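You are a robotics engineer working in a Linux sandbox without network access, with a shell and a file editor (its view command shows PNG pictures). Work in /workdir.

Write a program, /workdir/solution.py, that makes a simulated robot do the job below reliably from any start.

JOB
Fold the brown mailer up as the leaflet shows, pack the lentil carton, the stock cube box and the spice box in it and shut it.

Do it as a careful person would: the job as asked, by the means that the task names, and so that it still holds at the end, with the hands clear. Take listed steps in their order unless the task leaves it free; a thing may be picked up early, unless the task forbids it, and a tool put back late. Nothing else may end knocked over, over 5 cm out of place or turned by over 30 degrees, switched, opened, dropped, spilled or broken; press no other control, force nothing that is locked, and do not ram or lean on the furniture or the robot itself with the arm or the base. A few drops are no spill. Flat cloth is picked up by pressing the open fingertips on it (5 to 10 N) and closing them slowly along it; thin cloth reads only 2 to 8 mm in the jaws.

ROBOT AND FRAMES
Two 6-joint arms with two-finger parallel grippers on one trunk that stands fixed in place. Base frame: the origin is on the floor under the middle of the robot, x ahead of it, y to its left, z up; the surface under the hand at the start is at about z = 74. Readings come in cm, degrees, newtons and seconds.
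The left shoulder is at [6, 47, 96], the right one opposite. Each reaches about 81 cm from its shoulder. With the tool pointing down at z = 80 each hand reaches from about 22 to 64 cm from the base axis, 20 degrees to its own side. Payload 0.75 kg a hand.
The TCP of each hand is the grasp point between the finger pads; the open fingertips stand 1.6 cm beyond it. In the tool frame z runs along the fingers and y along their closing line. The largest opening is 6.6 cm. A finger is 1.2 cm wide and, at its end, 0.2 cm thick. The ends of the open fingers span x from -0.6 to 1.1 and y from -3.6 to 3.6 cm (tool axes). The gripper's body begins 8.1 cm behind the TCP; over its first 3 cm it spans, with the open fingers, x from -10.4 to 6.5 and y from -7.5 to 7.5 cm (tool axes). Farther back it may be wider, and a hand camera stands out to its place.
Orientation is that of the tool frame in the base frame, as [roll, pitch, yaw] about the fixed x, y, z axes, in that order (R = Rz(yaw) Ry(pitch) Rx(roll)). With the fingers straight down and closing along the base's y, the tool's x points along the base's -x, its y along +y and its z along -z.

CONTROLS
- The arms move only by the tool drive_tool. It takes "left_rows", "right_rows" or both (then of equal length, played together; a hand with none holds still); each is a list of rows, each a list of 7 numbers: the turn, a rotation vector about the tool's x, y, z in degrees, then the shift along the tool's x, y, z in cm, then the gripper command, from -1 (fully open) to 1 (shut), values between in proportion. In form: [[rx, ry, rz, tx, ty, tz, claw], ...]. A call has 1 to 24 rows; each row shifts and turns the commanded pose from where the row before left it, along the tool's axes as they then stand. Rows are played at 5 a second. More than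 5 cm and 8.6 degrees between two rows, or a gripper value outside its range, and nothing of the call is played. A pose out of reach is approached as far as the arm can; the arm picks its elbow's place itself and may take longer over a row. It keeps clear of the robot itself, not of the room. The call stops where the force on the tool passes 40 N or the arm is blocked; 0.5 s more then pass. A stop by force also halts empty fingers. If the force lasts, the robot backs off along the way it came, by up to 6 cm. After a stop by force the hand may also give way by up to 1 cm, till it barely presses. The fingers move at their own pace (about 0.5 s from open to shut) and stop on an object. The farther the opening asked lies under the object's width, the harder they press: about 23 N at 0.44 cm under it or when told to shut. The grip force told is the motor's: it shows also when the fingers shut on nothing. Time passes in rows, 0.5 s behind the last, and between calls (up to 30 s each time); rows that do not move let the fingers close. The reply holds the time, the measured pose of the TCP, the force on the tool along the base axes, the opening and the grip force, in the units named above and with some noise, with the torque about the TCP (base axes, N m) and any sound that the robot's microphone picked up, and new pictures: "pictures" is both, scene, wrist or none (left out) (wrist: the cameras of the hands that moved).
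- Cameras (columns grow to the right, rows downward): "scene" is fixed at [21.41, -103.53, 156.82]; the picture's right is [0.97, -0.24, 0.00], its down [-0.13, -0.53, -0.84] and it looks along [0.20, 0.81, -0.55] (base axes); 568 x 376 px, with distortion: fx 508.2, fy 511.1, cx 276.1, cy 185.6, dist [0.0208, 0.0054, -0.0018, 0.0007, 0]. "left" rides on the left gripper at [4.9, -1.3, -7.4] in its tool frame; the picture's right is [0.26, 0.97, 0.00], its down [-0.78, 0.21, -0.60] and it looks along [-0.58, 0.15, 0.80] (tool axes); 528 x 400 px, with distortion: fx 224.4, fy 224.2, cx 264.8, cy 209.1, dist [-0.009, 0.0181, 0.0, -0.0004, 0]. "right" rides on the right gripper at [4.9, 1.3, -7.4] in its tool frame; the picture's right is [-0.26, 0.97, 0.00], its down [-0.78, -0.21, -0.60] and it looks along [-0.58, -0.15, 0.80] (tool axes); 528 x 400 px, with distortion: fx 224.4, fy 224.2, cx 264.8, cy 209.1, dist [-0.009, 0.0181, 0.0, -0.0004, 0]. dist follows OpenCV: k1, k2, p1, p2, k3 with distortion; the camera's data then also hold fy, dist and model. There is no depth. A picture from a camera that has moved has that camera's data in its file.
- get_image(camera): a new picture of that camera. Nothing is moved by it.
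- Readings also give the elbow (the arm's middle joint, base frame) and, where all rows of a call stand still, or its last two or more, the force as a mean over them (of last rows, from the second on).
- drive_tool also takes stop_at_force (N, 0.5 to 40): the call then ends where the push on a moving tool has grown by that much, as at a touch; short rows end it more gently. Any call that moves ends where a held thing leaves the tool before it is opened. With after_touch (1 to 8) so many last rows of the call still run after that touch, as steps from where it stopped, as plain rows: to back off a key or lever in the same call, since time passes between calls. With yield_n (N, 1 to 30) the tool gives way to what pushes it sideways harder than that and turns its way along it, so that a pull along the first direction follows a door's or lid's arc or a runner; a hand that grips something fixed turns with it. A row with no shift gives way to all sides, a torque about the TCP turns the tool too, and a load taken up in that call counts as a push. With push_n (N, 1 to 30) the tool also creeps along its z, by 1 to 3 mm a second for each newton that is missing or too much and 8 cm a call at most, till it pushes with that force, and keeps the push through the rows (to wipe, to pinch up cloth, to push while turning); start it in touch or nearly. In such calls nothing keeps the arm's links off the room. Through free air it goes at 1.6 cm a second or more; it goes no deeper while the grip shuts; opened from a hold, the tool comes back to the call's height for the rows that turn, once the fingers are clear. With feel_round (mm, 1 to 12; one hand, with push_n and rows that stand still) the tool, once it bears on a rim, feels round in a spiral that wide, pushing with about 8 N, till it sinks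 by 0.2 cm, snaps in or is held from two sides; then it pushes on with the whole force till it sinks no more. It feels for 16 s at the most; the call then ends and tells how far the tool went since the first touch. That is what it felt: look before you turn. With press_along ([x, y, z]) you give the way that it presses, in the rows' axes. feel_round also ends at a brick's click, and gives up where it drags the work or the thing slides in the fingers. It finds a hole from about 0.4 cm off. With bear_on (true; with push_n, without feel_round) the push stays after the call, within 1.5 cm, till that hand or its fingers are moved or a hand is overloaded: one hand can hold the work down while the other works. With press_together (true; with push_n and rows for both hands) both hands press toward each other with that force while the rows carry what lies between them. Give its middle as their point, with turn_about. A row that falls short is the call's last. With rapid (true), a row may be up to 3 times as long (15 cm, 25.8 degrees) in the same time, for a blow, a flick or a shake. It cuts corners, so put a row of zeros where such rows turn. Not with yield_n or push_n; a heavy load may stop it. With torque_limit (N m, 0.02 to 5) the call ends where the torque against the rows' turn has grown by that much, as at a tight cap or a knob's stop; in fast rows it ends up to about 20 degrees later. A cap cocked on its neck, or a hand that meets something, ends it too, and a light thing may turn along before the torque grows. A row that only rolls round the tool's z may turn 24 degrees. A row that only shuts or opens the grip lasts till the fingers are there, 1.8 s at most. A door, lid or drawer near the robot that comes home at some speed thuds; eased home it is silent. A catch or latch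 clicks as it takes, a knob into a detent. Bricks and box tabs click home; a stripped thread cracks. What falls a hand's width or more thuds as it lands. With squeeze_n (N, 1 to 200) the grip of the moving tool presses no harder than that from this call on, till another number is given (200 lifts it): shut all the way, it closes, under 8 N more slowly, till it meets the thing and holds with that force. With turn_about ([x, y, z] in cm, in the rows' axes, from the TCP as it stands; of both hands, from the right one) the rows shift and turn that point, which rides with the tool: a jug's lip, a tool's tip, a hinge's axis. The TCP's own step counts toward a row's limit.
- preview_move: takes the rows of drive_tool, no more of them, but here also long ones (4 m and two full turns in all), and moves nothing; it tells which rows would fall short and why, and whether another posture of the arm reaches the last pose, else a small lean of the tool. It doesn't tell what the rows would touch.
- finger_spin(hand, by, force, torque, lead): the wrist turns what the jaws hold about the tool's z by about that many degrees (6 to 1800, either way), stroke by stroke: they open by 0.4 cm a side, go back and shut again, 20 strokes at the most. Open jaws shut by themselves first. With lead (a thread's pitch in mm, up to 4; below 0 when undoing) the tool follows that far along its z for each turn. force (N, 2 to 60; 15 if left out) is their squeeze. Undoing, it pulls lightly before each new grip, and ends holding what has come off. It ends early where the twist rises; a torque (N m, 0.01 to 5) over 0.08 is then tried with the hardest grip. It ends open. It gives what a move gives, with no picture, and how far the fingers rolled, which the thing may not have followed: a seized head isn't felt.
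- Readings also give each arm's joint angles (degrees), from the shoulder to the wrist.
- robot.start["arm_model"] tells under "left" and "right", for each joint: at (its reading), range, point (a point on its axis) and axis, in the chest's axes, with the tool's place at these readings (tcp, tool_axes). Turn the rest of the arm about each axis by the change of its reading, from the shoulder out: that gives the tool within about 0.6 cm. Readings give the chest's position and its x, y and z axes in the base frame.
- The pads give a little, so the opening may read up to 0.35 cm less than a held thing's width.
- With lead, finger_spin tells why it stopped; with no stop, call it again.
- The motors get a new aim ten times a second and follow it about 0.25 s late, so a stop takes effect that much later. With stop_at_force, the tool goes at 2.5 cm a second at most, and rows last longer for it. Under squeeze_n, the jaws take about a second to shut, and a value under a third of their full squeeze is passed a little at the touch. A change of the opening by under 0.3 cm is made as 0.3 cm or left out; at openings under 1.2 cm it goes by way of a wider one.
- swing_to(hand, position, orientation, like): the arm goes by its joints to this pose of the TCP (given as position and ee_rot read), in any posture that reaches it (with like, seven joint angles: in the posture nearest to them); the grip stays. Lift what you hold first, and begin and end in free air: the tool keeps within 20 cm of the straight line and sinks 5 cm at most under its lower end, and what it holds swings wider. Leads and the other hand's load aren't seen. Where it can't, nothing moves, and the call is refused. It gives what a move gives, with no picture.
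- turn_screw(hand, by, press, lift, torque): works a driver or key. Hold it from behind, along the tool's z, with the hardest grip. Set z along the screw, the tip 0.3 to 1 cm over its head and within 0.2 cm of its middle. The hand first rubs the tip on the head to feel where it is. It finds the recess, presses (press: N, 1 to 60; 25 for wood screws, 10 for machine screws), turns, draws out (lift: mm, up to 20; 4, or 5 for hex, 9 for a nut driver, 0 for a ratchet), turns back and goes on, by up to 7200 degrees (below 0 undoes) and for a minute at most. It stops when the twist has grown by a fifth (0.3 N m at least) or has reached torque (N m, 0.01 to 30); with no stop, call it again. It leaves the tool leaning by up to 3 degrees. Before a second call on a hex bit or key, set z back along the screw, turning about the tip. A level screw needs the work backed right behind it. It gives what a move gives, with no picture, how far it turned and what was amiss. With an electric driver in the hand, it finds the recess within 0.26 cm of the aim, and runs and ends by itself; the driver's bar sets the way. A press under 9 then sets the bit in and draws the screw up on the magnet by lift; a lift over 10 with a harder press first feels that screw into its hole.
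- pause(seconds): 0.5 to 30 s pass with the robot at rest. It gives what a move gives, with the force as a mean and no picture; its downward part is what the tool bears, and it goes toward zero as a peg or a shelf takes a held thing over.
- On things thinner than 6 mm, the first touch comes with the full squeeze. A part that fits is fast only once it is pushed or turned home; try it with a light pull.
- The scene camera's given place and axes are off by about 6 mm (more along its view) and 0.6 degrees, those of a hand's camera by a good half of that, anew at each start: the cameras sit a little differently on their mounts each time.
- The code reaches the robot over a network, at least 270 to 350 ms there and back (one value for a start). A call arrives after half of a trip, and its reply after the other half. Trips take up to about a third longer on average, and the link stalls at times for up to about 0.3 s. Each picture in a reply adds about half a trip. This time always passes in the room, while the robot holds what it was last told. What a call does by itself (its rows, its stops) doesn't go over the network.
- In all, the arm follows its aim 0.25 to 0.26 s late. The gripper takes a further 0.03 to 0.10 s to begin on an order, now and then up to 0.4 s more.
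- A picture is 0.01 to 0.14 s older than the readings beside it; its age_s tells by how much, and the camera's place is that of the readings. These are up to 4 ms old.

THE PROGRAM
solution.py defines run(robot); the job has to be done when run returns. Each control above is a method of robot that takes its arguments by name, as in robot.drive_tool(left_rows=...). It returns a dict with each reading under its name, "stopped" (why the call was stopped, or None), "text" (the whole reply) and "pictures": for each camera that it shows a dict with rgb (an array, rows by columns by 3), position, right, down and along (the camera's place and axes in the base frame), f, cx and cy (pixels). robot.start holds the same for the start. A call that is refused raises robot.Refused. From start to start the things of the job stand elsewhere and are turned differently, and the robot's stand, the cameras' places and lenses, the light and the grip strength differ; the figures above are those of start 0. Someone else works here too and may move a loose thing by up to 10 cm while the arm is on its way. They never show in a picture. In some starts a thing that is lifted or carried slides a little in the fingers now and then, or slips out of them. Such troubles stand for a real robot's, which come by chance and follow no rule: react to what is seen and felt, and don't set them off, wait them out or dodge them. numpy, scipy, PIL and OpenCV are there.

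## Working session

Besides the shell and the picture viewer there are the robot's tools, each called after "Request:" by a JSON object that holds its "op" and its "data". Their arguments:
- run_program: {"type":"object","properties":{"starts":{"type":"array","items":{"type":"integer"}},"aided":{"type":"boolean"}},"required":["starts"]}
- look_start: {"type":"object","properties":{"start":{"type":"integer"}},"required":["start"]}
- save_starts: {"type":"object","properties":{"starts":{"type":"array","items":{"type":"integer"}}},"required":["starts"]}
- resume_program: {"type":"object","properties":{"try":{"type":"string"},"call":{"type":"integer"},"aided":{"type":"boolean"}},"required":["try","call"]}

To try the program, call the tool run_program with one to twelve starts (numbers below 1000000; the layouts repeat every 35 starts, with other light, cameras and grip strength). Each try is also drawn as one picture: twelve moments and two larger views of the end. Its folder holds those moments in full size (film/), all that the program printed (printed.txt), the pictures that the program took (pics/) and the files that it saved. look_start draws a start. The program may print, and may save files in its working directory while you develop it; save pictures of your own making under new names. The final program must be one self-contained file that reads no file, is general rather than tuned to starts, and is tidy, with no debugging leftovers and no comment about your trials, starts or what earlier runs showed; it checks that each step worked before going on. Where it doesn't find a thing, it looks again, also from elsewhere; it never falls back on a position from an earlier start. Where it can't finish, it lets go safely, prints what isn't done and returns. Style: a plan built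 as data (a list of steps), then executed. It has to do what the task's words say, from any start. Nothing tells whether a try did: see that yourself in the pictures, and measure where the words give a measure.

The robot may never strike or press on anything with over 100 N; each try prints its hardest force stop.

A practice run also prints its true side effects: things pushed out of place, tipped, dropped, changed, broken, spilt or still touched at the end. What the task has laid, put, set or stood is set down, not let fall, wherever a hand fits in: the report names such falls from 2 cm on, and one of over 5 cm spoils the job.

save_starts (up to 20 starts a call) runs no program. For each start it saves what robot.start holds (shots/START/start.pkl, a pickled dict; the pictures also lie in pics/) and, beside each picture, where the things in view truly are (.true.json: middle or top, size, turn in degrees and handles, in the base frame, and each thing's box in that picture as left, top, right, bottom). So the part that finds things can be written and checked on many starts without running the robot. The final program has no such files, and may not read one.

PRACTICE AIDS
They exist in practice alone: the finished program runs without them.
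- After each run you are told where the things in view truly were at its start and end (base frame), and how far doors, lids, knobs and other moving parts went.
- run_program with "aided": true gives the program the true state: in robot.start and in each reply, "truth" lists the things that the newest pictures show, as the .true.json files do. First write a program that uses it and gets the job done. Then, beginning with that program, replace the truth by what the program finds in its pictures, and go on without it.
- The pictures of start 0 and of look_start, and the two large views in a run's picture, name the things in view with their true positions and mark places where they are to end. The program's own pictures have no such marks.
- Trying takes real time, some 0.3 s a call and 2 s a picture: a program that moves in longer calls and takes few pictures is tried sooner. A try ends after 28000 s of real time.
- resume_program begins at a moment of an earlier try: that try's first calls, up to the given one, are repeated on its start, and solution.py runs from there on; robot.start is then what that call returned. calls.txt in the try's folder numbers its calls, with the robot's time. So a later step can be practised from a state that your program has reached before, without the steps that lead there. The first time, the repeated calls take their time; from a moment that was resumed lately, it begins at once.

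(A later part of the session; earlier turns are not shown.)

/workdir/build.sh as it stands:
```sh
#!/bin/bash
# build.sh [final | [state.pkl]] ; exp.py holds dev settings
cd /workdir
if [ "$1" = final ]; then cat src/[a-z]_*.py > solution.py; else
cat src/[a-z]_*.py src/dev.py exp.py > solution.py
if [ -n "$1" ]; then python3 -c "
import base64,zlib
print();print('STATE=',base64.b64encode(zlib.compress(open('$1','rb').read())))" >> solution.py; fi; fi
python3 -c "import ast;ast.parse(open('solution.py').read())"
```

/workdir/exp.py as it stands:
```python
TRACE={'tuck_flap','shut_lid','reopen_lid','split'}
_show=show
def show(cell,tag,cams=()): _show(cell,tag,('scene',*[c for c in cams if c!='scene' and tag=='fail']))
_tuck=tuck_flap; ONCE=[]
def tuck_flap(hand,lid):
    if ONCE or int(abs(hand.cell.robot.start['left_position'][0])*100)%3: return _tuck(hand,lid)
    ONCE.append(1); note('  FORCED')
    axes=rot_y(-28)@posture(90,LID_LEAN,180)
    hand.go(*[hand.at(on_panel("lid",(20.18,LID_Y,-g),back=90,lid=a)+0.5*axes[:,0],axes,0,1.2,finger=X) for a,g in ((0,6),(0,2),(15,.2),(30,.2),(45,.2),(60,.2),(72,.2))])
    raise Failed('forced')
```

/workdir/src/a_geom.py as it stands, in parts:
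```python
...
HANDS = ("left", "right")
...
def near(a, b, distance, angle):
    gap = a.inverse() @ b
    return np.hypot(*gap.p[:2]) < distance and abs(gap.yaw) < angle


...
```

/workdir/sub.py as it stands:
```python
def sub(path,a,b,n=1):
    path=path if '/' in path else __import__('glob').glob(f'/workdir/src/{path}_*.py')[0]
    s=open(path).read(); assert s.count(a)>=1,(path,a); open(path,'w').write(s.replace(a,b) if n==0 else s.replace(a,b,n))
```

View /workdir/v/a.png

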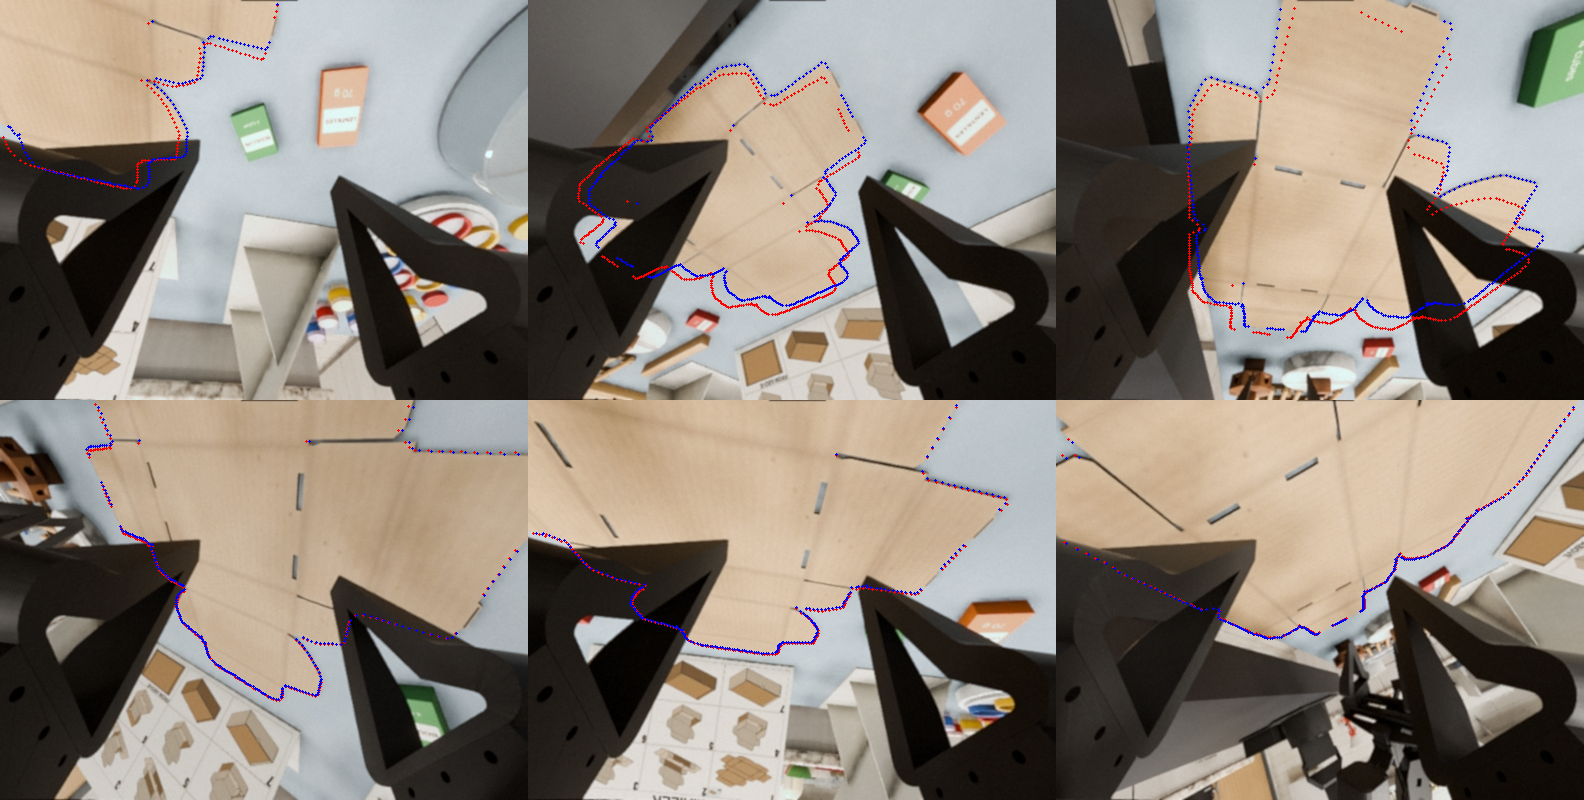

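```bash
cd /workdir && python3 - <<'EOF'
from sub import sub
sub('f','    return len(cell.views) >= 9 and near(before, cell.box, 0.5, 1.5)','    return near(before, cell.box, 0.5, 1.5) and all(sum(view[0] == hand for view in cell.views) > 3 for hand in HANDS)')
EOF
./build.sh
```

```text
(no output)
```

Request:
{"op": "run_program", "data": {"starts": [13,19,21,22,23,26,27,28,29,30,32,33], "aided": true}}

```text
start 13: the program ran to its end; ended at 1434 s after 735 calls; force stops 0; side effects: none; picture: runs/073_start13/film.png
truly, at the start (base frame, cm): brown mailer middle [29.5, -2.7, 74.1], turned -66.0 degrees; lentil carton middle [40.3, 29.2, 74.9], turned -92.0 degrees; brown mailer inside top [29.9, -2.5, 74.3], turned -66.0 degrees; stock cube box middle [62.0, 10.6, 74.9], turned -76.0 degrees; spice box middle [48.1, -25.2, 74.9], turned -70.0 degrees; brown mailer right back ear middle [42.4, -10.2, 74.1], turned to 0.0 degrees (shut 90.0, open 0.0); brown mailer right outer wall middle [34.8, -14.3, 74.1], turned to -0.0 degrees (shut 90.0, open 0.0); brown mailer right wall top middle [36.1, -17.3, 74.1], turned to 0.0 degrees (shut 90.0, open 0.0); brown mailer right inner wall middle [37.4, -20.2, 74.1], turned to 0.0 degrees (shut 90.0, open 0.0); brown mailer right lid wing middle [50.0, -5.4, 74.1], turned to 0.0 degrees (shut 90.0, open 0.0); brown mailer back wall middle [37.6, 0.9, 74.1], turned to -0.0 degrees (shut 90.0, open 0.0); brown mailer right front ear middle [26.6, -17.3, 74.1], turned to -0.0 degrees (shut 90.0, open 0.0); brown mailer left back ear middle [32.5, 11.9, 74.1], turned to 0.0 degrees (shut 90.0, open 0.0); brown mailer lid middle [45.4, 4.5, 74.1], turned to -0.0 degrees (shut 90.0, open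 0.0); brown mailer left wall top middle [23.0, 11.9, 74.1], turned to 0.0 degrees (shut 90.0, open 0.0); brown mailer left lid wing middle [41.1, 14.4, 74.1], turned to 0.0 degrees (shut 90.0, open 0.0)
truly, at the end (base frame, cm): brown mailer right wall top middle [39.5, -8.0, 80.0], turned to 82.8 degrees (shut 90.0, open 0.0); brown mailer left wall top middle [39.7, 11.0, 80.0], turned to 83.3 degrees (shut 90.0, open 0.0); brown mailer right outer wall middle [39.5, -8.4, 77.1], turned to 89.6 degrees (shut 90.0, open 0.0); brown mailer left outer wall middle [39.7, 11.3, 77.1], turned to 89.6 degrees (shut 90.0, open 0.0); brown mailer right inner wall middle [39.5, -7.6, 77.2], turned to 96.4 degrees (shut 90.0, open 0.0); brown mailer right lid wing middle [39.5, -7.0, 77.6], turned to 96.6 degrees (shut 90.0, open 0.0); brown mailer left inner wall middle [39.7, 10.6, 77.2], turned to 95.9 degrees (shut 90.0, open 0.0); brown mailer left lid wing middle [39.7, 10.0, 77.6], turned to 95.6 degrees (shut 90.0, open 0.0); eight-sided hub middle [26.0, -38.5, 77.9], turned -90.0 degrees; brown mailer lid middle [39.7, 1.5, 79.7], turned to 91.4 degrees (shut 90.0, open 0.0); brown mailer front wall middle [33.7, 1.5, 77.0], turned to 89.3 degrees (shut 90.0, open 0.0); brown mailer tuck flap middle [34.0, 1.5, 76.9], turned to 88.2 degrees (shut 90.0, open 0.0); marble foot middle [40.0, -38.5, 76.7], turned -90.0 degrees; brown mailer back wall middle [45.4, 1.4, 77.1], turned to 91.0 degrees (shut 90.0, open 0.0); yoghurt maker cover middle [34.2, 56.0, 79.6], turned 180.0 degrees; square post middle [54.5, -43.0, 75.2], turned -98.0 degrees
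truly, parts that move: brown mailer right back ear turns from 90 (shut) to 0 (open) degrees: 0 at the start, -11.4 to 162.2 on the way, 89.5 at the end; brown mailer right outer wall turns from 90 (shut) to 0 (open) degrees: -0 at the start, -0.2 to 90.5 on the way, 89.6 at the end; brown mailer right wall top turns from 90 (shut) to 0 (open) degrees: 0 at the start, 0 to 98.6 on the way, 82.8 at the end; brown mailer right inner wall turns from 90 (shut) to 0 (open) degrees: 0 at the start, 0 to 109 on the way, 96.4 at the end; brown mailer right lid wing turns from 90 (shut) to 0 (open) degrees: 0 at the start, -1.5 to 167.6 on the way, 96.6 at the end; brown mailer back wall turns from 90 (shut) to 0 (open) degrees: -0 at the start, -0.1 to 146.9 on the way, 91 at the end; brown mailer right front ear turns from 90 (shut) to 0 (open) degrees: -0 at the start, -35.8 to 157.6 on the way, 89.5 at the end; brown mailer left back ear turns from 90 (shut) to 0 (open) degrees: 0 at the start, -37 to 159 on the way, 89.5 at the end
done

start 19: the program ran to its end; ended at 1564 s after 863 calls; force stops 0; side effects: none; picture: runs/073_start19/film.png
truly, at the start (base frame, cm): brown mailer middle [31.0, -2.4, 74.1], turned -100.0 degrees; lentil carton middle [39.4, 33.0, 74.9], turned -97.0 degrees; brown mailer inside top [31.3, -2.5, 74.3], turned -100.0 degrees; stock cube box middle [47.1, 21.1, 74.9], turned -111.0 degrees; spice box middle [52.3, -23.5, 74.9], turned -117.0 degrees; brown mailer left inner wall middle [34.4, 16.4, 74.1], turned to 0.0 degrees (shut 90.0, open 0.0); brown mailer right outer wall middle [28.6, -15.0, 74.1], turned to -0.0 degrees (shut 90.0, open 0.0); brown mailer right back ear middle [37.3, -15.9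, 74.1], turned to 0.0 degrees (shut 90.0, open 0.0); brown mailer right wall top middle [28.1, -18.1, 74.1], turned to 0.0 degrees (shut 90.0, open 0.0); brown mailer left wall top middle [33.8, 13.3, 74.1], turned to 0.0 degrees (shut 90.0, open 0.0); brown mailer right inner wall middle [27.5, -21.3, 74.1], turned to 0.0 degrees (shut 90.0, open 0.0); brown mailer left outer wall middle [33.3, 10.1, 74.1], turned to -0.0 degrees (shut 90.0, open 0.0); brown mailer back wall middle [39.6, -4.0, 74.1], turned to -0.0 degrees (shut 90.0, open 0.0); brown mailer right front ear middle [20.2, -12.7, 74.1], turned to -0.0 degrees (shut 90.0, open 0.0); brown mailer left back ear middle [41.7, 7.9, 74.1], turned to 0.0 degrees (shut 90.0, open 0.0); brown mailer right lid wing middle [46.3, -16.2, 74.1], turned to 0.0 degrees (shut 90.0, open 0.0)
truly, at the end (base frame, cm): brown mailer middle [38.6, 0.5, 74.1], turned -95.0 degrees; lentil carton middle [39.8, 5.4, 75.2], turned -98.0 degrees; stock cube box middle [37.7, -4.7, 75.2], turned -98.0 degrees; spice box middle [38.1, 0.4, 75.2], turned -98.0 degrees; brown mailer right lid wing middle [37.6, -7.9, 81.6], turned to 97.4 degrees (shut 90.0, open 0.0); brown mailer right wall top middle [37.7, -9.0, 80.0], turned to 81.4 degrees (shut 90.0, open 0.0); brown mailer left lid wing middle [39.1, 9.0, 81.6], turned to 94.3 degrees (shut 90.0, open 0.0); brown mailer left wall top middle [39.4, 10.0, 80.0], turned to 89.4 degrees (shut 90.0, open 0.0); brown mailer right outer wall middle [37.7, -9.3, 77.1], turned to 89.6 degrees (shut 90.0, open 0.0); brown mailer right inner wall middle [37.8, -8.6, 77.2], turned to 97.8 degrees (shut 90.0, open 0.0); brown mailer left outer wall middle [39.5, 10.3, 77.1], turned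 to 89.5 degrees (shut 90.0, open 0.0); brown mailer left inner wall middle [39.4, 9.6, 77.1], turned to 89.9 degrees (shut 90.0, open 0.0); brown mailer tuck flap middle [32.6, 1.0, 85.7], turned to 54.3 degrees (shut 90.0, open 0.0); brown mailer lid middle [39.6, 0.4, 83.2], turned to 53.7 degrees (shut 90.0, open 0.0); eight-sided hub middle [26.0, -38.5, 77.9], turned -90.0 degrees; brown mailer front wall middle [32.7, 1.0, 77.0], turned to 90.9 degrees (shut 90.0, open 0.0)
truly, parts that move: brown mailer left inner wall turns from 90 (shut) to 0 (open) degrees: 0 at the start, 0 to 110.2 on the way, 89.9 at the end; brown mailer right outer wall turns from 90 (shut) to 0 (open) degrees: -0 at the start, -0.2 to 90.5 on the way, 89.6 at the end; brown mailer right back ear turns from 90 (shut) to 0 (open) degrees: 0 at the start, -17.6 to 162 on the way, 89.5 at the end; brown mailer right wall top turns from 90 (shut) to 0 (open) degrees: 0 at the start, 0 to 98.1 on the way, 81.4 at the end; brown mailer left wall top turns from 90 (shut) to 0 (open) degrees: 0 at the start, -0.1 to 98.8 on the way, 89.4 at the end; brown mailer right inner wall turns from 90 (shut) to 0 (open) degrees: 0 at the start, 0 to 109.8 on the way, 97.8 at the end; brown mailer left outer wall turns from 90 (shut) to 0 (open) degrees: -0 at the start, -0.2 to 90.6 on the way, 89.5 at the end; brown mailer back wall turns from 90 (shut) to 0 (open) degrees: -0 at the start, -0 to 149.6 on the way, 91.3 at the end
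FAILED at 29 shut the lid: it does not look right

start 21: the program ran to its end; ended at 1418 s after 722 calls; force stops 0; side effects: none; picture: runs/073_start21/film.png
truly, at the start (base frame, cm): brown mailer middle [30.0, -0.3, 74.1], turned -93.0 degrees; lentil carton middle [40.6, 31.7, 74.9], turned -73.0 degrees; brown mailer inside top [30.4, -0.3, 74.3], turned -93.0 degrees; stock cube box middle [45.7, 21.7, 74.9], turned -60.0 degrees; spice box middle [49.0, -25.6, 74.9], turned -79.0 degrees; brown mailer left inner wall middle [31.0, 18.9, 74.1], turned to 0.0 degrees (shut 90.0, open 0.0); brown mailer left back ear middle [39.3, 11.4, 74.1], turned to 0.0 degrees (shut 90.0, open 0.0); brown mailer left wall top middle [30.8, 15.7, 74.1], turned to 0.0 degrees (shut 90.0, open 0.0); brown mailer left outer wall middle [30.7, 12.5, 74.1], turned to -0.0 degrees (shut 90.0, open 0.0); brown mailer left lid wing middle [48.1, 9.6, 74.1], turned to 0.0 degrees (shut 90.0, open 0.0); brown mailer left front ear middle [22.0, 12.3, 74.1], turned to -0.0 degrees (shut 90.0, open 0.0); brown mailer right outer wall middle [29.3, -13.0, 74.1], turned to -0.0 degrees (shut 90.0, open 0.0); brown mailer right wall top middle [29.2, -16.2, 74.1], turned to 0.0 degrees (shut 90.0, open 0.0); brown mailer right front ear middle [20.7, -11.9, 74.1], turned to -0.0 degrees (shut 90.0, open 0.0); brown mailer back wall middle [38.8, -0.7, 74.1], turned to -0.0 degrees (shut 90.0, open 0.0); brown mailer right inner wall middle [29.0, -19.4, 74.1], turned to 0.0 degrees (shut 90.0, open 0.0)
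truly, at the end (base frame, cm): brown mailer left wall top middle [39.5, 10.8, 80.0], turned to 82.1 degrees (shut 90.0, open 0.0); brown mailer right wall top middle [39.6, -8.2, 80.0], turned to 82.2 degrees (shut 90.0, open 0.0); brown mailer left outer wall middle [39.5, 11.2, 77.1], turned to 89.6 degrees (shut 90.0, open 0.0); brown mailer right outer wall middle [39.6, -8.5, 77.1], turned to 89.6 degrees (shut 90.0, open 0.0); brown mailer left inner wall middle [39.5, 10.5, 77.2], turned to 97.1 degrees (shut 90.0, open 0.0); brown mailer right inner wall middle [39.6, -7.8, 77.2], turned to 97.0 degrees (shut 90.0, open 0.0); brown mailer left lid wing middle [39.5, 9.7, 77.6], turned to 97.6 degrees (shut 90.0, open 0.0); brown mailer right lid wing middle [39.6, -7.0, 77.6], turned to 98.8 degrees (shut 90.0, open 0.0); eight-sided hub middle [26.0, -38.5, 77.9], turned -90.0 degrees; brown mailer lid middle [39.6, 1.3, 79.7], turned to 91.2 degrees (shut 90.0, open 0.0); brown mailer front wall middle [33.6, 1.3, 77.0], turned to 89.3 degrees (shut 90.0, open 0.0); brown mailer tuck flap middle [33.9, 1.3, 76.9], turned to 88.4 degrees (shut 90.0, open 0.0); marble foot middle [40.0, -38.5, 76.7], turned -90.0 degrees; brown mailer back wall middle [45.4, 1.4, 77.1], turned to 91.1 degrees (shut 90.0, open 0.0); square post middle [54.5, -43.0, 75.2], turned -98.0 degrees; yoghurt maker cover middle [34.2, 56.0, 79.6], turned 180.0 degrees
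truly, parts that move: brown mailer left inner wall turns from 90 (shut) to 0 (open) degrees: 0 at the start, 0 to 110.8 on the way, 97.1 at the end; brown mailer left back ear turns from 90 (shut) to 0 (open) degrees: 0 at the start, -40.5 to 164 on the way, 89.5 at the end; brown mailer left wall top turns from 90 (shut) to 0 (open) degrees: 0 at the start, -0.1 to 98.7 on the way, 82.1 at the end; brown mailer left outer wall turns from 90 (shut) to 0 (open) degrees: -0 at the start, -0.2 to 90.6 on the way, 89.6 at the end; brown mailer left lid wing turns from 90 (shut) to 0 (open) degrees: 0 at the start, 0 to 169.3 on the way, 97.6 at the end; brown mailer left front ear turns from 90 (shut) to 0 (open) degrees: -0 at the start, -32.4 to 166.3 on the way, 89.5 at the end; brown mailer right outer wall turns from 90 (shut) to 0 (open) degrees: -0 at the start, -0.2 to 90.5 on the way, 89.6 at the end; brown mailer right wall top turns from 90 (shut) to 0 (open) degrees: 0 at the start, -0.3 to 98.3 on the way, 82.2 at the end
done

start 22: the program ran to its end; ended at 1337 s after 696 calls; force stops 1, the hardest at 41 N; side effects: none; picture: runs/073_start22/film.png
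truly, at the start (base frame, cm): brown mailer middle [34.6, -3.6, 74.1], turned -81.0 degrees; lentil carton middle [49.8, 31.4, 74.9], turned -119.0 degrees; brown mailer inside top [35.0, -3.5, 74.3], turned -81.0 degrees; stock cube box middle [51.5, 20.6, 74.9], turned -106.0 degrees; spice box middle [52.1, -25.0, 74.9], turned -102.0 degrees; brown mailer right outer wall middle [36.6, -16.2, 74.1], turned to -0.0 degrees (shut 90.0, open 0.0); brown mailer right front ear middle [27.9, -16.9, 74.1], turned to -0.0 degrees (shut 90.0, open 0.0); brown mailer right wall top middle [37.1, -19.4, 74.1], turned to 0.0 degrees (shut 90.0, open 0.0); brown mailer front wall middle [25.9, -5.0, 74.1], turned to 0.0 degrees (shut 90.0, open 0.0); brown mailer left inner wall middle [31.6, 15.4, 74.1], turned to 0.0 degrees (shut 90.0, open 0.0); brown mailer right back ear middle [45.1, -14.2, 74.1], turned to 0.0 degrees (shut 90.0, open 0.0); brown mailer right inner wall middle [37.6, -22.5, 74.1], turned to 0.0 degrees (shut 90.0, open 0.0); brown mailer left wall top middle [32.1, 12.2, 74.1], turned to 0.0 degrees (shut 90.0, open 0.0); brown mailer back wall middle [43.3, -2.2, 74.1], turned to -0.0 degrees (shut 90.0, open 0.0); brown mailer left outer wall middle [32.6, 9.0, 74.1], turned to -0.0 degrees (shut 90.0, open 0.0); brown mailer left back ear middle [41.3, 9.7, 74.1], turned to 0.0 degrees (shut 90.0, open 0.0)
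truly, at the end (base frame, cm): brown mailer middle [39.5, 1.2, 74.1], turned -90.0 degrees; lentil carton middle [39.9, 5.7, 75.2], turned -90.0 degrees; brown mailer right wall top middle [39.4, -8.3, 80.0], turned to 80.5 degrees (shut 90.0, open 0.0); brown mailer left wall top middle [39.6, 10.7, 80.0], turned to 87.4 degrees (shut 90.0, open 0.0); brown mailer left lid wing middle [39.3, 9.8, 78.3], turned to 94.3 degrees (shut 90.0, open 0.0); brown mailer right outer wall middle [39.4, -8.6, 77.1], turned to 89.6 degrees (shut 90.0, open 0.0); brown mailer right lid wing middle [39.2, -7.2, 78.3], turned to 98.5 degrees (shut 90.0, open 0.0); brown mailer left outer wall middle [39.6, 11.1, 77.1], turned to 89.5 degrees (shut 90.0, open 0.0); eight-sided hub middle [26.0, -38.5, 77.9], turned -90.0 degrees; brown mailer tuck flap middle [33.9, 1.3, 78.3], turned to 94.6 degrees (shut 90.0, open 0.0); brown mailer lid middle [39.6, 1.2, 80.4], turned to 84.5 degrees (shut 90.0, open 0.0); brown mailer front wall middle [33.6, 1.3, 77.0], turned to 89.3 degrees (shut 90.0, open 0.0); marble foot middle [40.0, -38.5, 76.7], turned -90.0 degrees; brown mailer back wall middle [45.3, 1.2, 77.1], turned to 91.0 degrees (shut 90.0, open 0.0); yoghurt maker cover middle [34.2, 56.0, 79.6], turned 180.0 degrees; square post middle [54.5, -43.0, 75.2], turned -98.0 degrees
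truly, parts that move: brown mailer right outer wall turns from 90 (shut) to 0 (open) degrees: -0 at the start, -0.2 to 90.5 on the way, 89.6 at the end; brown mailer right front ear turns from 90 (shut) to 0 (open) degrees: -0 at the start, -36.8 to 157.9 on the way, 89.5 at the end; brown mailer right wall top turns from 90 (shut) to 0 (open) degrees: 0 at the start, -0.1 to 98.7 on the way, 80.5 at the end; brown mailer front wall turns from 90 (shut) to 0 (open) degrees: 0 at the start, 0 to 149.4 on the way, 89.3 at the end; brown mailer left inner wall turns from 90 (shut) to 0 (open) degrees: 0 at the start, 0 to 109.3 on the way, 91.9 at the end; brown mailer right back ear turns from 90 (shut) to 0 (open) degrees: 0 at the start, -17.2 to 163 on the way, 89.5 at the end; brown mailer right inner wall turns from 90 (shut) to 0 (open) degrees: 0 at the start, 0 to 109.3 on the way, 98.7 at the end; brown mailer left wall top turns from 90 (shut) to 0 (open) degrees: 0 at the start, -0.1 to 98.7 on the way, 87.4 at the end
done

start 23: the program ran to its end; ended at 1340 s after 709 calls; force stops 0; side effects: none; picture: runs/073_start23/film.png
truly, at the start (base frame, cm): brown mailer middle [33.7, -0.5, 74.1], turned -98.0 degrees; lentil carton middle [46.8, 30.6, 74.9], turned -111.0 degrees; brown mailer inside top [34.1, -0.6, 74.3], turned -98.0 degrees; stock cube box middle [47.8, 21.4, 74.9], turned -61.0 degrees; spice box middle [56.9, -24.8, 74.9], turned -69.0 degrees; brown mailer left inner wall middle [36.3, 18.5, 74.1], turned to 0.0 degrees (shut 90.0, open 0.0); brown mailer left wall top middle [35.9, 15.3, 74.1], turned to 0.0 degrees (shut 90.0, open 0.0); brown mailer left outer wall middle [35.5, 12.1, 74.1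], turned to -0.0 degrees (shut 90.0, open 0.0); brown mailer left back ear middle [44.0, 10.3, 74.1], turned to 0.0 degrees (shut 90.0, open 0.0); brown mailer left front ear middle [26.8, 12.7, 74.1], turned to -0.0 degrees (shut 90.0, open 0.0); brown mailer right outer wall middle [32.0, -13.1, 74.1], turned to -0.0 degrees (shut 90.0, open 0.0); brown mailer right wall top middle [31.5, -16.3, 74.1], turned to 0.0 degrees (shut 90.0, open 0.0); brown mailer right inner wall middle [31.1, -19.5, 74.1], turned to 0.0 degrees (shut 90.0, open 0.0); brown mailer right back ear middle [40.6, -13.7, 74.1], turned to 0.0 degrees (shut 90.0, open 0.0); brown mailer right front ear middle [23.5, -11.3, 74.1], turned to -0.0 degrees (shut 90.0, open 0.0); brown mailer left lid wing middle [52.6, 7.8, 74.1], turned to 0.0 degrees (shut 90.0, open 0.0)
truly, at the end (base frame, cm): brown mailer right wall top middle [38.9, -8.6, 80.0], turned to 81.2 degrees (shut 90.0, open 0.0); brown mailer left wall top middle [39.2, 10.5, 80.0], turned to 81.4 degrees (shut 90.0, open 0.0); brown mailer right outer wall middle [38.9, -8.9, 77.1], turned to 89.6 degrees (shut 90.0, open 0.0); brown mailer right inner wall middle [38.9, -8.2, 77.2], turned to 98.1 degrees (shut 90.0, open 0.0); brown mailer left outer wall middle [39.3, 10.8, 77.1], turned to 89.6 degrees (shut 90.0, open 0.0); brown mailer right lid wing middle [38.9, -7.5, 77.6], turned to 95.6 degrees (shut 90.0, open 0.0); brown mailer left inner wall middle [39.2, 10.1, 77.2], turned to 97.8 degrees (shut 90.0, open 0.0); brown mailer left lid wing middle [39.2, 9.5, 77.6], turned to 94.0 degrees (shut 90.0, open 0.0); eight-sided hub middle [26.0, -38.5, 77.9], turned -90.0 degrees; brown mailer lid middle [39.1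, 1.0, 79.7], turned to 91.1 degrees (shut 90.0, open 0.0); brown mailer front wall middle [33.1, 1.1, 77.0], turned to 89.2 degrees (shut 90.0, open 0.0); brown mailer tuck flap middle [33.4, 1.1, 76.9], turned to 88.5 degrees (shut 90.0, open 0.0); marble foot middle [40.0, -38.5, 76.7], turned -90.0 degrees; brown mailer back wall middle [44.9, 0.8, 77.1], turned to 91.2 degrees (shut 90.0, open 0.0); square post middle [54.5, -43.0, 75.2], turned -98.0 degrees; yoghurt maker cover middle [34.2, 56.0, 79.6], turned 180.0 degrees
truly, parts that move: brown mailer left inner wall turns from 90 (shut) to 0 (open) degrees: 0 at the start, 0 to 109.2 on the way, 97.8 at the end; brown mailer left wall top turns from 90 (shut) to 0 (open) degrees: 0 at the start, -0.2 to 98.9 on the way, 81.4 at the end; brown mailer left outer wall turns from 90 (shut) to 0 (open) degrees: -0 at the start, -0.2 to 90.5 on the way, 89.6 at the end; brown mailer left back ear turns from 90 (shut) to 0 (open) degrees: 0 at the start, -38.3 to 161.9 on the way, 89.5 at the end; brown mailer left front ear turns from 90 (shut) to 0 (open) degrees: -0 at the start, -30.1 to 162.9 on the way, 89.5 at the end; brown mailer right outer wall turns from 90 (shut) to 0 (open) degrees: -0 at the start, -0.2 to 90.6 on the way, 89.6 at the end; brown mailer right wall top turns from 90 (shut) to 0 (open) degrees: 0 at the start, -0.1 to 98.2 on the way, 81.2 at the end; brown mailer right inner wall turns from 90 (shut) to 0 (open) degrees: 0 at the start, 0 to 109.1 on the way, 98.1 at the end
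done

start 26: the program ran to its end; ended at 1368 s after 708 calls; force stops 1, the hardest at 40 N; side effects: none; picture: runs/073_start26/film.png
truly, at the start (base frame, cm): brown mailer middle [34.6, 3.7, 74.1], turned -94.0 degrees; lentil carton middle [43.5, 27.6, 74.9], turned -111.0 degrees; brown mailer inside top [35.0, 3.7, 74.3], turned -94.0 degrees; stock cube box middle [54.5, 23.3, 74.9], turned -109.0 degrees; spice box middle [40.7, -23.3, 74.9], turned -104.0 degrees; brown mailer right wall top middle [33.5, -12.3, 74.1], turned to 0.0 degrees (shut 90.0, open 0.0); brown mailer right outer wall middle [33.7, -9.0, 74.1], turned to -0.0 degrees (shut 90.0, open 0.0); brown mailer right inner wall middle [33.3, -15.4, 74.1], turned to 0.0 degrees (shut 90.0, open 0.0); brown mailer right front ear middle [25.1, -7.8, 74.1], turned to -0.0 degrees (shut 90.0, open 0.0); brown mailer right back ear middle [42.4, -8.9, 74.1], turned to 0.0 degrees (shut 90.0, open 0.0); brown mailer left wall top middle [35.6, 19.7, 74.1], turned to 0.0 degrees (shut 90.0, open 0.0); brown mailer left inner wall middle [35.8, 22.8, 74.1], turned to 0.0 degrees (shut 90.0, open 0.0); brown mailer left outer wall middle [35.4, 16.4, 74.1], turned to -0.0 degrees (shut 90.0, open 0.0); brown mailer front wall middle [25.8, 4.3, 74.1], turned to 0.0 degrees (shut 90.0, open 0.0); brown mailer left front ear middle [26.7, 16.3, 74.1], turned to -0.0 degrees (shut 90.0, open 0.0); brown mailer left back ear middle [44.0, 15.2, 74.1], turned to 0.0 degrees (shut 90.0, open 0.0)
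truly, at the end (base frame, cm): brown mailer left wall top middle [39.0, 10.8, 80.0], turned to 81.3 degrees (shut 90.0, open 0.0); brown mailer right wall top middle [39.9, -8.2, 80.0], turned to 85.6 degrees (shut 90.0, open 0.0); brown mailer left outer wall middle [39.0, 11.1, 77.1], turned to 89.6 degrees (shut 90.0, open 0.0); brown mailer right outer wall middle [39.9, -8.6, 77.1], turned to 89.5 degrees (shut 90.0, open 0.0); brown mailer left inner wall middle [39.0, 10.4, 77.2], turned to 97.9 degrees (shut 90.0, open 0.0); brown mailer left lid wing middle [39.0, 9.9, 77.6], turned to 91.5 degrees (shut 90.0, open 0.0); brown mailer right inner wall middle [39.8, -7.9, 77.2], turned to 93.7 degrees (shut 90.0, open 0.0); brown mailer right lid wing middle [39.8, -7.1, 77.6], turned to 98.9 degrees (shut 90.0, open 0.0); eight-sided hub middle [26.0, -38.5, 77.9], turned -90.0 degrees; brown mailer lid middle [39.5, 1.3, 79.7], turned to 91.1 degrees (shut 90.0, open 0.0); brown mailer front wall middle [33.5, 1.0, 77.0], turned to 89.2 degrees (shut 90.0, open 0.0); brown mailer tuck flap middle [33.8, 1.0, 76.9], turned to 88.4 degrees (shut 90.0, open 0.0); marble foot middle [40.0, -38.5, 76.7], turned -90.0 degrees; brown mailer back wall middle [45.3, 1.5, 77.1], turned to 91.2 degrees (shut 90.0, open 0.0); yoghurt maker cover middle [34.2, 56.0, 79.6], turned 180.0 degrees; square post middle [54.5, -43.0, 75.2], turned -98.0 degrees
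truly, parts that move: brown mailer right wall top turns from 90 (shut) to 0 (open) degrees: 0 at the start, -0.3 to 98.8 on the way, 85.6 at the end; brown mailer right outer wall turns from 90 (shut) to 0 (open) degrees: -0 at the start, -0.2 to 90.5 on the way, 89.5 at the end; brown mailer right inner wall turns from 90 (shut) to 0 (open) degrees: 0 at the start, 0 to 107.2 on the way, 93.7 at the end; brown mailer right front ear turns from 90 (shut) to 0 (open) degrees: -0 at the start, -37.4 to 161 on the way, 89.5 at the end; brown mailer right back ear turns from 90 (shut) to 0 (open) degrees: 0 at the start, -18.1 to 162.3 on the way, 89.5 at the end; brown mailer left wall top turns from 90 (shut) to 0 (open) degrees: 0 at the start, -0.3 to 99.2 on the way, 81.3 at the end; brown mailer left inner wall turns from 90 (shut) to 0 (open) degrees: 0 at the start, 0 to 110.8 on the way, 97.9 at the end; brown mailer left outer wall turns from 90 (shut) to 0 (open) degrees: -0 at the start, -0.1 to 90.6 on the way, 89.6 at the end
done

start 27: the program ran to its end; ended at 1325 s after 670 calls; force stops 0; side effects: none; picture: runs/073_start27/film.png
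truly, at the start (base frame, cm): brown mailer middle [30.9, -0.6, 74.1], turned -79.0 degrees; lentil carton middle [46.3, 28.6, 74.9], turned -111.0 degrees; brown mailer inside top [31.3, -0.6, 74.3], turned -79.0 degrees; stock cube box middle [55.2, 19.3, 74.9], turned -80.0 degrees; spice box middle [45.4, -19.6, 74.9], turned -68.0 degrees; brown mailer left back ear middle [37.2, 12.9, 74.1], turned to 0.0 degrees (shut 90.0, open 0.0); brown mailer left lid wing middle [46.2, 13.3, 74.1], turned to 0.0 degrees (shut 90.0, open 0.0); brown mailer left wall top middle [28.0, 15.1, 74.1], turned to 0.0 degrees (shut 90.0, open 0.0); brown mailer left inner wall middle [27.4, 18.2, 74.1], turned to 0.0 degrees (shut 90.0, open 0.0); brown mailer left outer wall middle [28.6, 11.9, 74.1], turned to -0.0 degrees (shut 90.0, open 0.0); brown mailer back wall middle [39.6, 1.0, 74.1], turned to -0.0 degrees (shut 90.0, open 0.0); brown mailer lid middle [48.1, 2.6, 74.1], turned to -0.0 degrees (shut 90.0, open 0.0); brown mailer left front ear middle [20.2, 9.7, 74.1], turned to -0.0 degrees (shut 90.0, open 0.0); brown mailer front wall middle [22.3, -2.2, 74.1], turned to 0.0 degrees (shut 90.0, open 0.0); brown mailer right outer wall middle [33.3, -13.2, 74.1], turned to -0.0 degrees (shut 90.0, open 0.0); brown mailer right front ear middle [24.6, -14.1, 74.1], turned to -0.0 degrees (shut 90.0, open 0.0)
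truly, at the end (base frame, cm): brown mailer right wall top middle [39.2, -7.8, 80.0], turned to 82.8 degrees (shut 90.0, open 0.0); brown mailer left wall top middle [39.1, 11.2, 80.0], turned to 87.0 degrees (shut 90.0, open 0.0); brown mailer right outer wall middle [39.2, -8.1, 77.1], turned to 89.6 degrees (shut 90.0, open 0.0); brown mailer left outer wall middle [39.1, 11.6, 77.1], turned to 89.5 degrees (shut 90.0, open 0.0); brown mailer right inner wall middle [39.2, -7.4, 77.2], turned to 96.4 degrees (shut 90.0, open 0.0); brown mailer left inner wall middle [39.1, 10.8, 77.1], turned to 92.3 degrees (shut 90.0, open 0.0); brown mailer left lid wing middle [39.1, 10.3, 77.6], turned to 94.2 degrees (shut 90.0, open 0.0); brown mailer right lid wing middle [39.2, -6.7, 77.6], turned to 99.1 degrees (shut 90.0, open 0.0); eight-sided hub middle [26.0, -38.5, 77.9], turned -90.0 degrees; brown mailer lid middle [39.2, 1.7, 79.7], turned to 91.3 degrees (shut 90.0, open 0.0); brown mailer front wall middle [33.2, 1.7, 77.0], turned to 89.3 degrees (shut 90.0, open 0.0); brown mailer tuck flap middle [33.5, 1.7, 76.9], turned to 88.3 degrees (shut 90.0, open 0.0); marble foot middle [40.0, -38.5, 76.7], turned -90.0 degrees; brown mailer back wall middle [45.0, 1.8, 77.1], turned to 91.0 degrees (shut 90.0, open 0.0); yoghurt maker cover middle [34.2, 56.0, 79.6], turned 180.0 degrees; square post middle [54.5, -43.0, 75.2], turned -98.0 degrees
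truly, parts that move: brown mailer left back ear turns from 90 (shut) to 0 (open) degrees: 0 at the start, -39.6 to 164 on the way, 89.7 at the end; brown mailer left lid wing turns from 90 (shut) to 0 (open) degrees: 0 at the start, 0 to 163.7 on the way, 94.2 at the end; brown mailer left wall top turns from 90 (shut) to 0 (open) degrees: 0 at the start, 0 to 98.9 on the way, 87 at the end; brown mailer left inner wall turns from 90 (shut) to 0 (open) degrees: 0 at the start, -0.1 to 110.3 on the way, 92.3 at the end; brown mailer left outer wall turns from 90 (shut) to 0 (open) degrees: -0 at the start, -0.2 to 90.6 on the way, 89.5 at the end; brown mailer back wall turns from 90 (shut) to 0 (open) degrees: -0 at the start, -0 to 149.3 on the way, 91 at the end; brown mailer lid turns from 90 (shut) to 0 (open) degrees: -0 at the start, -4.9 to 91.3 on the way, 91.3 at the end; brown mailer left front ear turns from 90 (shut) to 0 (open) degrees: -0 at the start, -31.6 to 165.2 on the way, 89.5 at the end
done

start 28: the program ran to its end; ended at 1367 s after 635 calls; force stops 0; side effects: none; picture: runs/073_start28/film.png
truly, at the start (base frame, cm): brown mailer middle [33.1, 7.0, 74.1], turned -109.0 degrees; lentil carton middle [43.2, 32.8, 74.9], turned -73.0 degrees; brown mailer inside top [33.4, 6.8, 74.3], turned -109.0 degrees; stock cube box middle [54.7, 22.4, 74.9], turned -110.0 degrees; spice box middle [61.4, -12.5, 74.9], turned -73.0 degrees; yoghurt maker cover middle [34.2, 56.0, 79.6], turned 180.0 degrees; brown mailer left inner wall middle [39.2, 25.1, 74.1], turned to 0.0 degrees (shut 90.0, open 0.0); brown mailer right outer wall middle [29.0, -5.1, 74.1], turned to -0.0 degrees (shut 90.0, open 0.0);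 brown mailer right wall top middle [28.0, -8.2, 74.1], turned to 0.0 degrees (shut 90.0, open 0.0); brown mailer right inner wall middle [27.0, -11.2, 74.1], turned to 0.0 degrees (shut 90.0, open 0.0); brown mailer right front ear middle [21.0, -1.8, 74.1], turned to -0.0 degrees (shut 90.0, open 0.0); brown mailer left wall top middle [38.1, 22.1, 74.1], turned to 0.0 degrees (shut 90.0, open 0.0); brown mailer right back ear middle [37.4, -7.3, 74.1], turned to 0.0 degrees (shut 90.0, open 0.0); brown mailer left outer wall middle [37.1, 19.0, 74.1], turned to -0.0 degrees (shut 90.0, open 0.0); brown mailer front wall middle [24.7, 9.7, 74.1], turned to 0.0 degrees (shut 90.0, open 0.0); brown mailer back wall middle [41.4, 4.1, 74.1], turned to -0.0 degrees (shut 90.0, open 0.0)
truly, at the end (base frame, cm): brown mailer middle [38.5, 1.6, 74.1], turned -91.0 degrees; lentil carton middle [38.9, 6.2, 75.2], turned -92.0 degrees; brown mailer inside top [38.9, 1.6, 74.3], turned -91.0 degrees; stock cube box middle [38.6, -3.2, 75.2], turned -92.0 degrees; spice box middle [38.8, 1.3, 75.2], turned -92.0 degrees; brown mailer right lid wing middle [43.7, -9.3, 85.8], turned to -1.0 degrees (shut 90.0, open 0.0); brown mailer left lid wing middle [43.2, 12.2, 85.7], turned to 20.4 degrees (shut 90.0, open 0.0); brown mailer right wall top middle [38.4, -7.9, 80.0], turned to 81.1 degrees (shut 90.0, open 0.0); brown mailer left wall top middle [38.7, 11.1, 80.0], turned to 81.6 degrees (shut 90.0, open 0.0); brown mailer right outer wall middle [38.4, -8.3, 77.1], turned to 89.6 degrees (shut 90.0, open 0.0); brown mailer left outer wall middle [38.7, 11.4, 77.1], turned to 89.6 degrees (shut 90.0, open 0.0); brown mailer right inner wall middle [38.4, -7.6, 77.2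], turned to 98.1 degrees (shut 90.0, open 0.0); brown mailer left inner wall middle [38.7, 10.7, 77.2], turned to 97.6 degrees (shut 90.0, open 0.0); brown mailer tuck flap middle [40.9, 1.5, 92.3], turned to 62.7 degrees (shut 90.0, open 0.0); eight-sided hub middle [26.0, -38.5, 77.9], turned -90.0 degrees; brown mailer lid middle [43.8, 1.5, 85.7], turned to 4.4 degrees (shut 90.0, open 0.0)
truly, parts that move: brown mailer left inner wall turns from 90 (shut) to 0 (open) degrees: 0 at the start, 0 to 110 on the way, 97.6 at the end; brown mailer right outer wall turns from 90 (shut) to 0 (open) degrees: -0 at the start, -0.2 to 90.5 on the way, 89.6 at the end; brown mailer right wall top turns from 90 (shut) to 0 (open) degrees: 0 at the start, -0.3 to 98.7 on the way, 81.1 at the end; brown mailer right inner wall turns from 90 (shut) to 0 (open) degrees: 0 at the start, 0 to 109.7 on the way, 98.1 at the end; brown mailer right front ear turns from 90 (shut) to 0 (open) degrees: -0 at the start, -35.3 to 157.2 on the way, 89.5 at the end; brown mailer left wall top turns from 90 (shut) to 0 (open) degrees: 0 at the start, -0.1 to 98.6 on the way, 81.6 at the end; brown mailer right back ear turns from 90 (shut) to 0 (open) degrees: 0 at the start, -13.2 to 160.5 on the way, 89.5 at the end; brown mailer left outer wall turns from 90 (shut) to 0 (open) degrees: -0 at the start, -0.2 to 90.6 on the way, 89.6 at the end
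FAILED at 26 fold the left wing in: it does not look right

start 29: the program ran to its end; ended at 1395 s after 741 calls; force stops 0; side effects: none; picture: runs/073_start29/film.png
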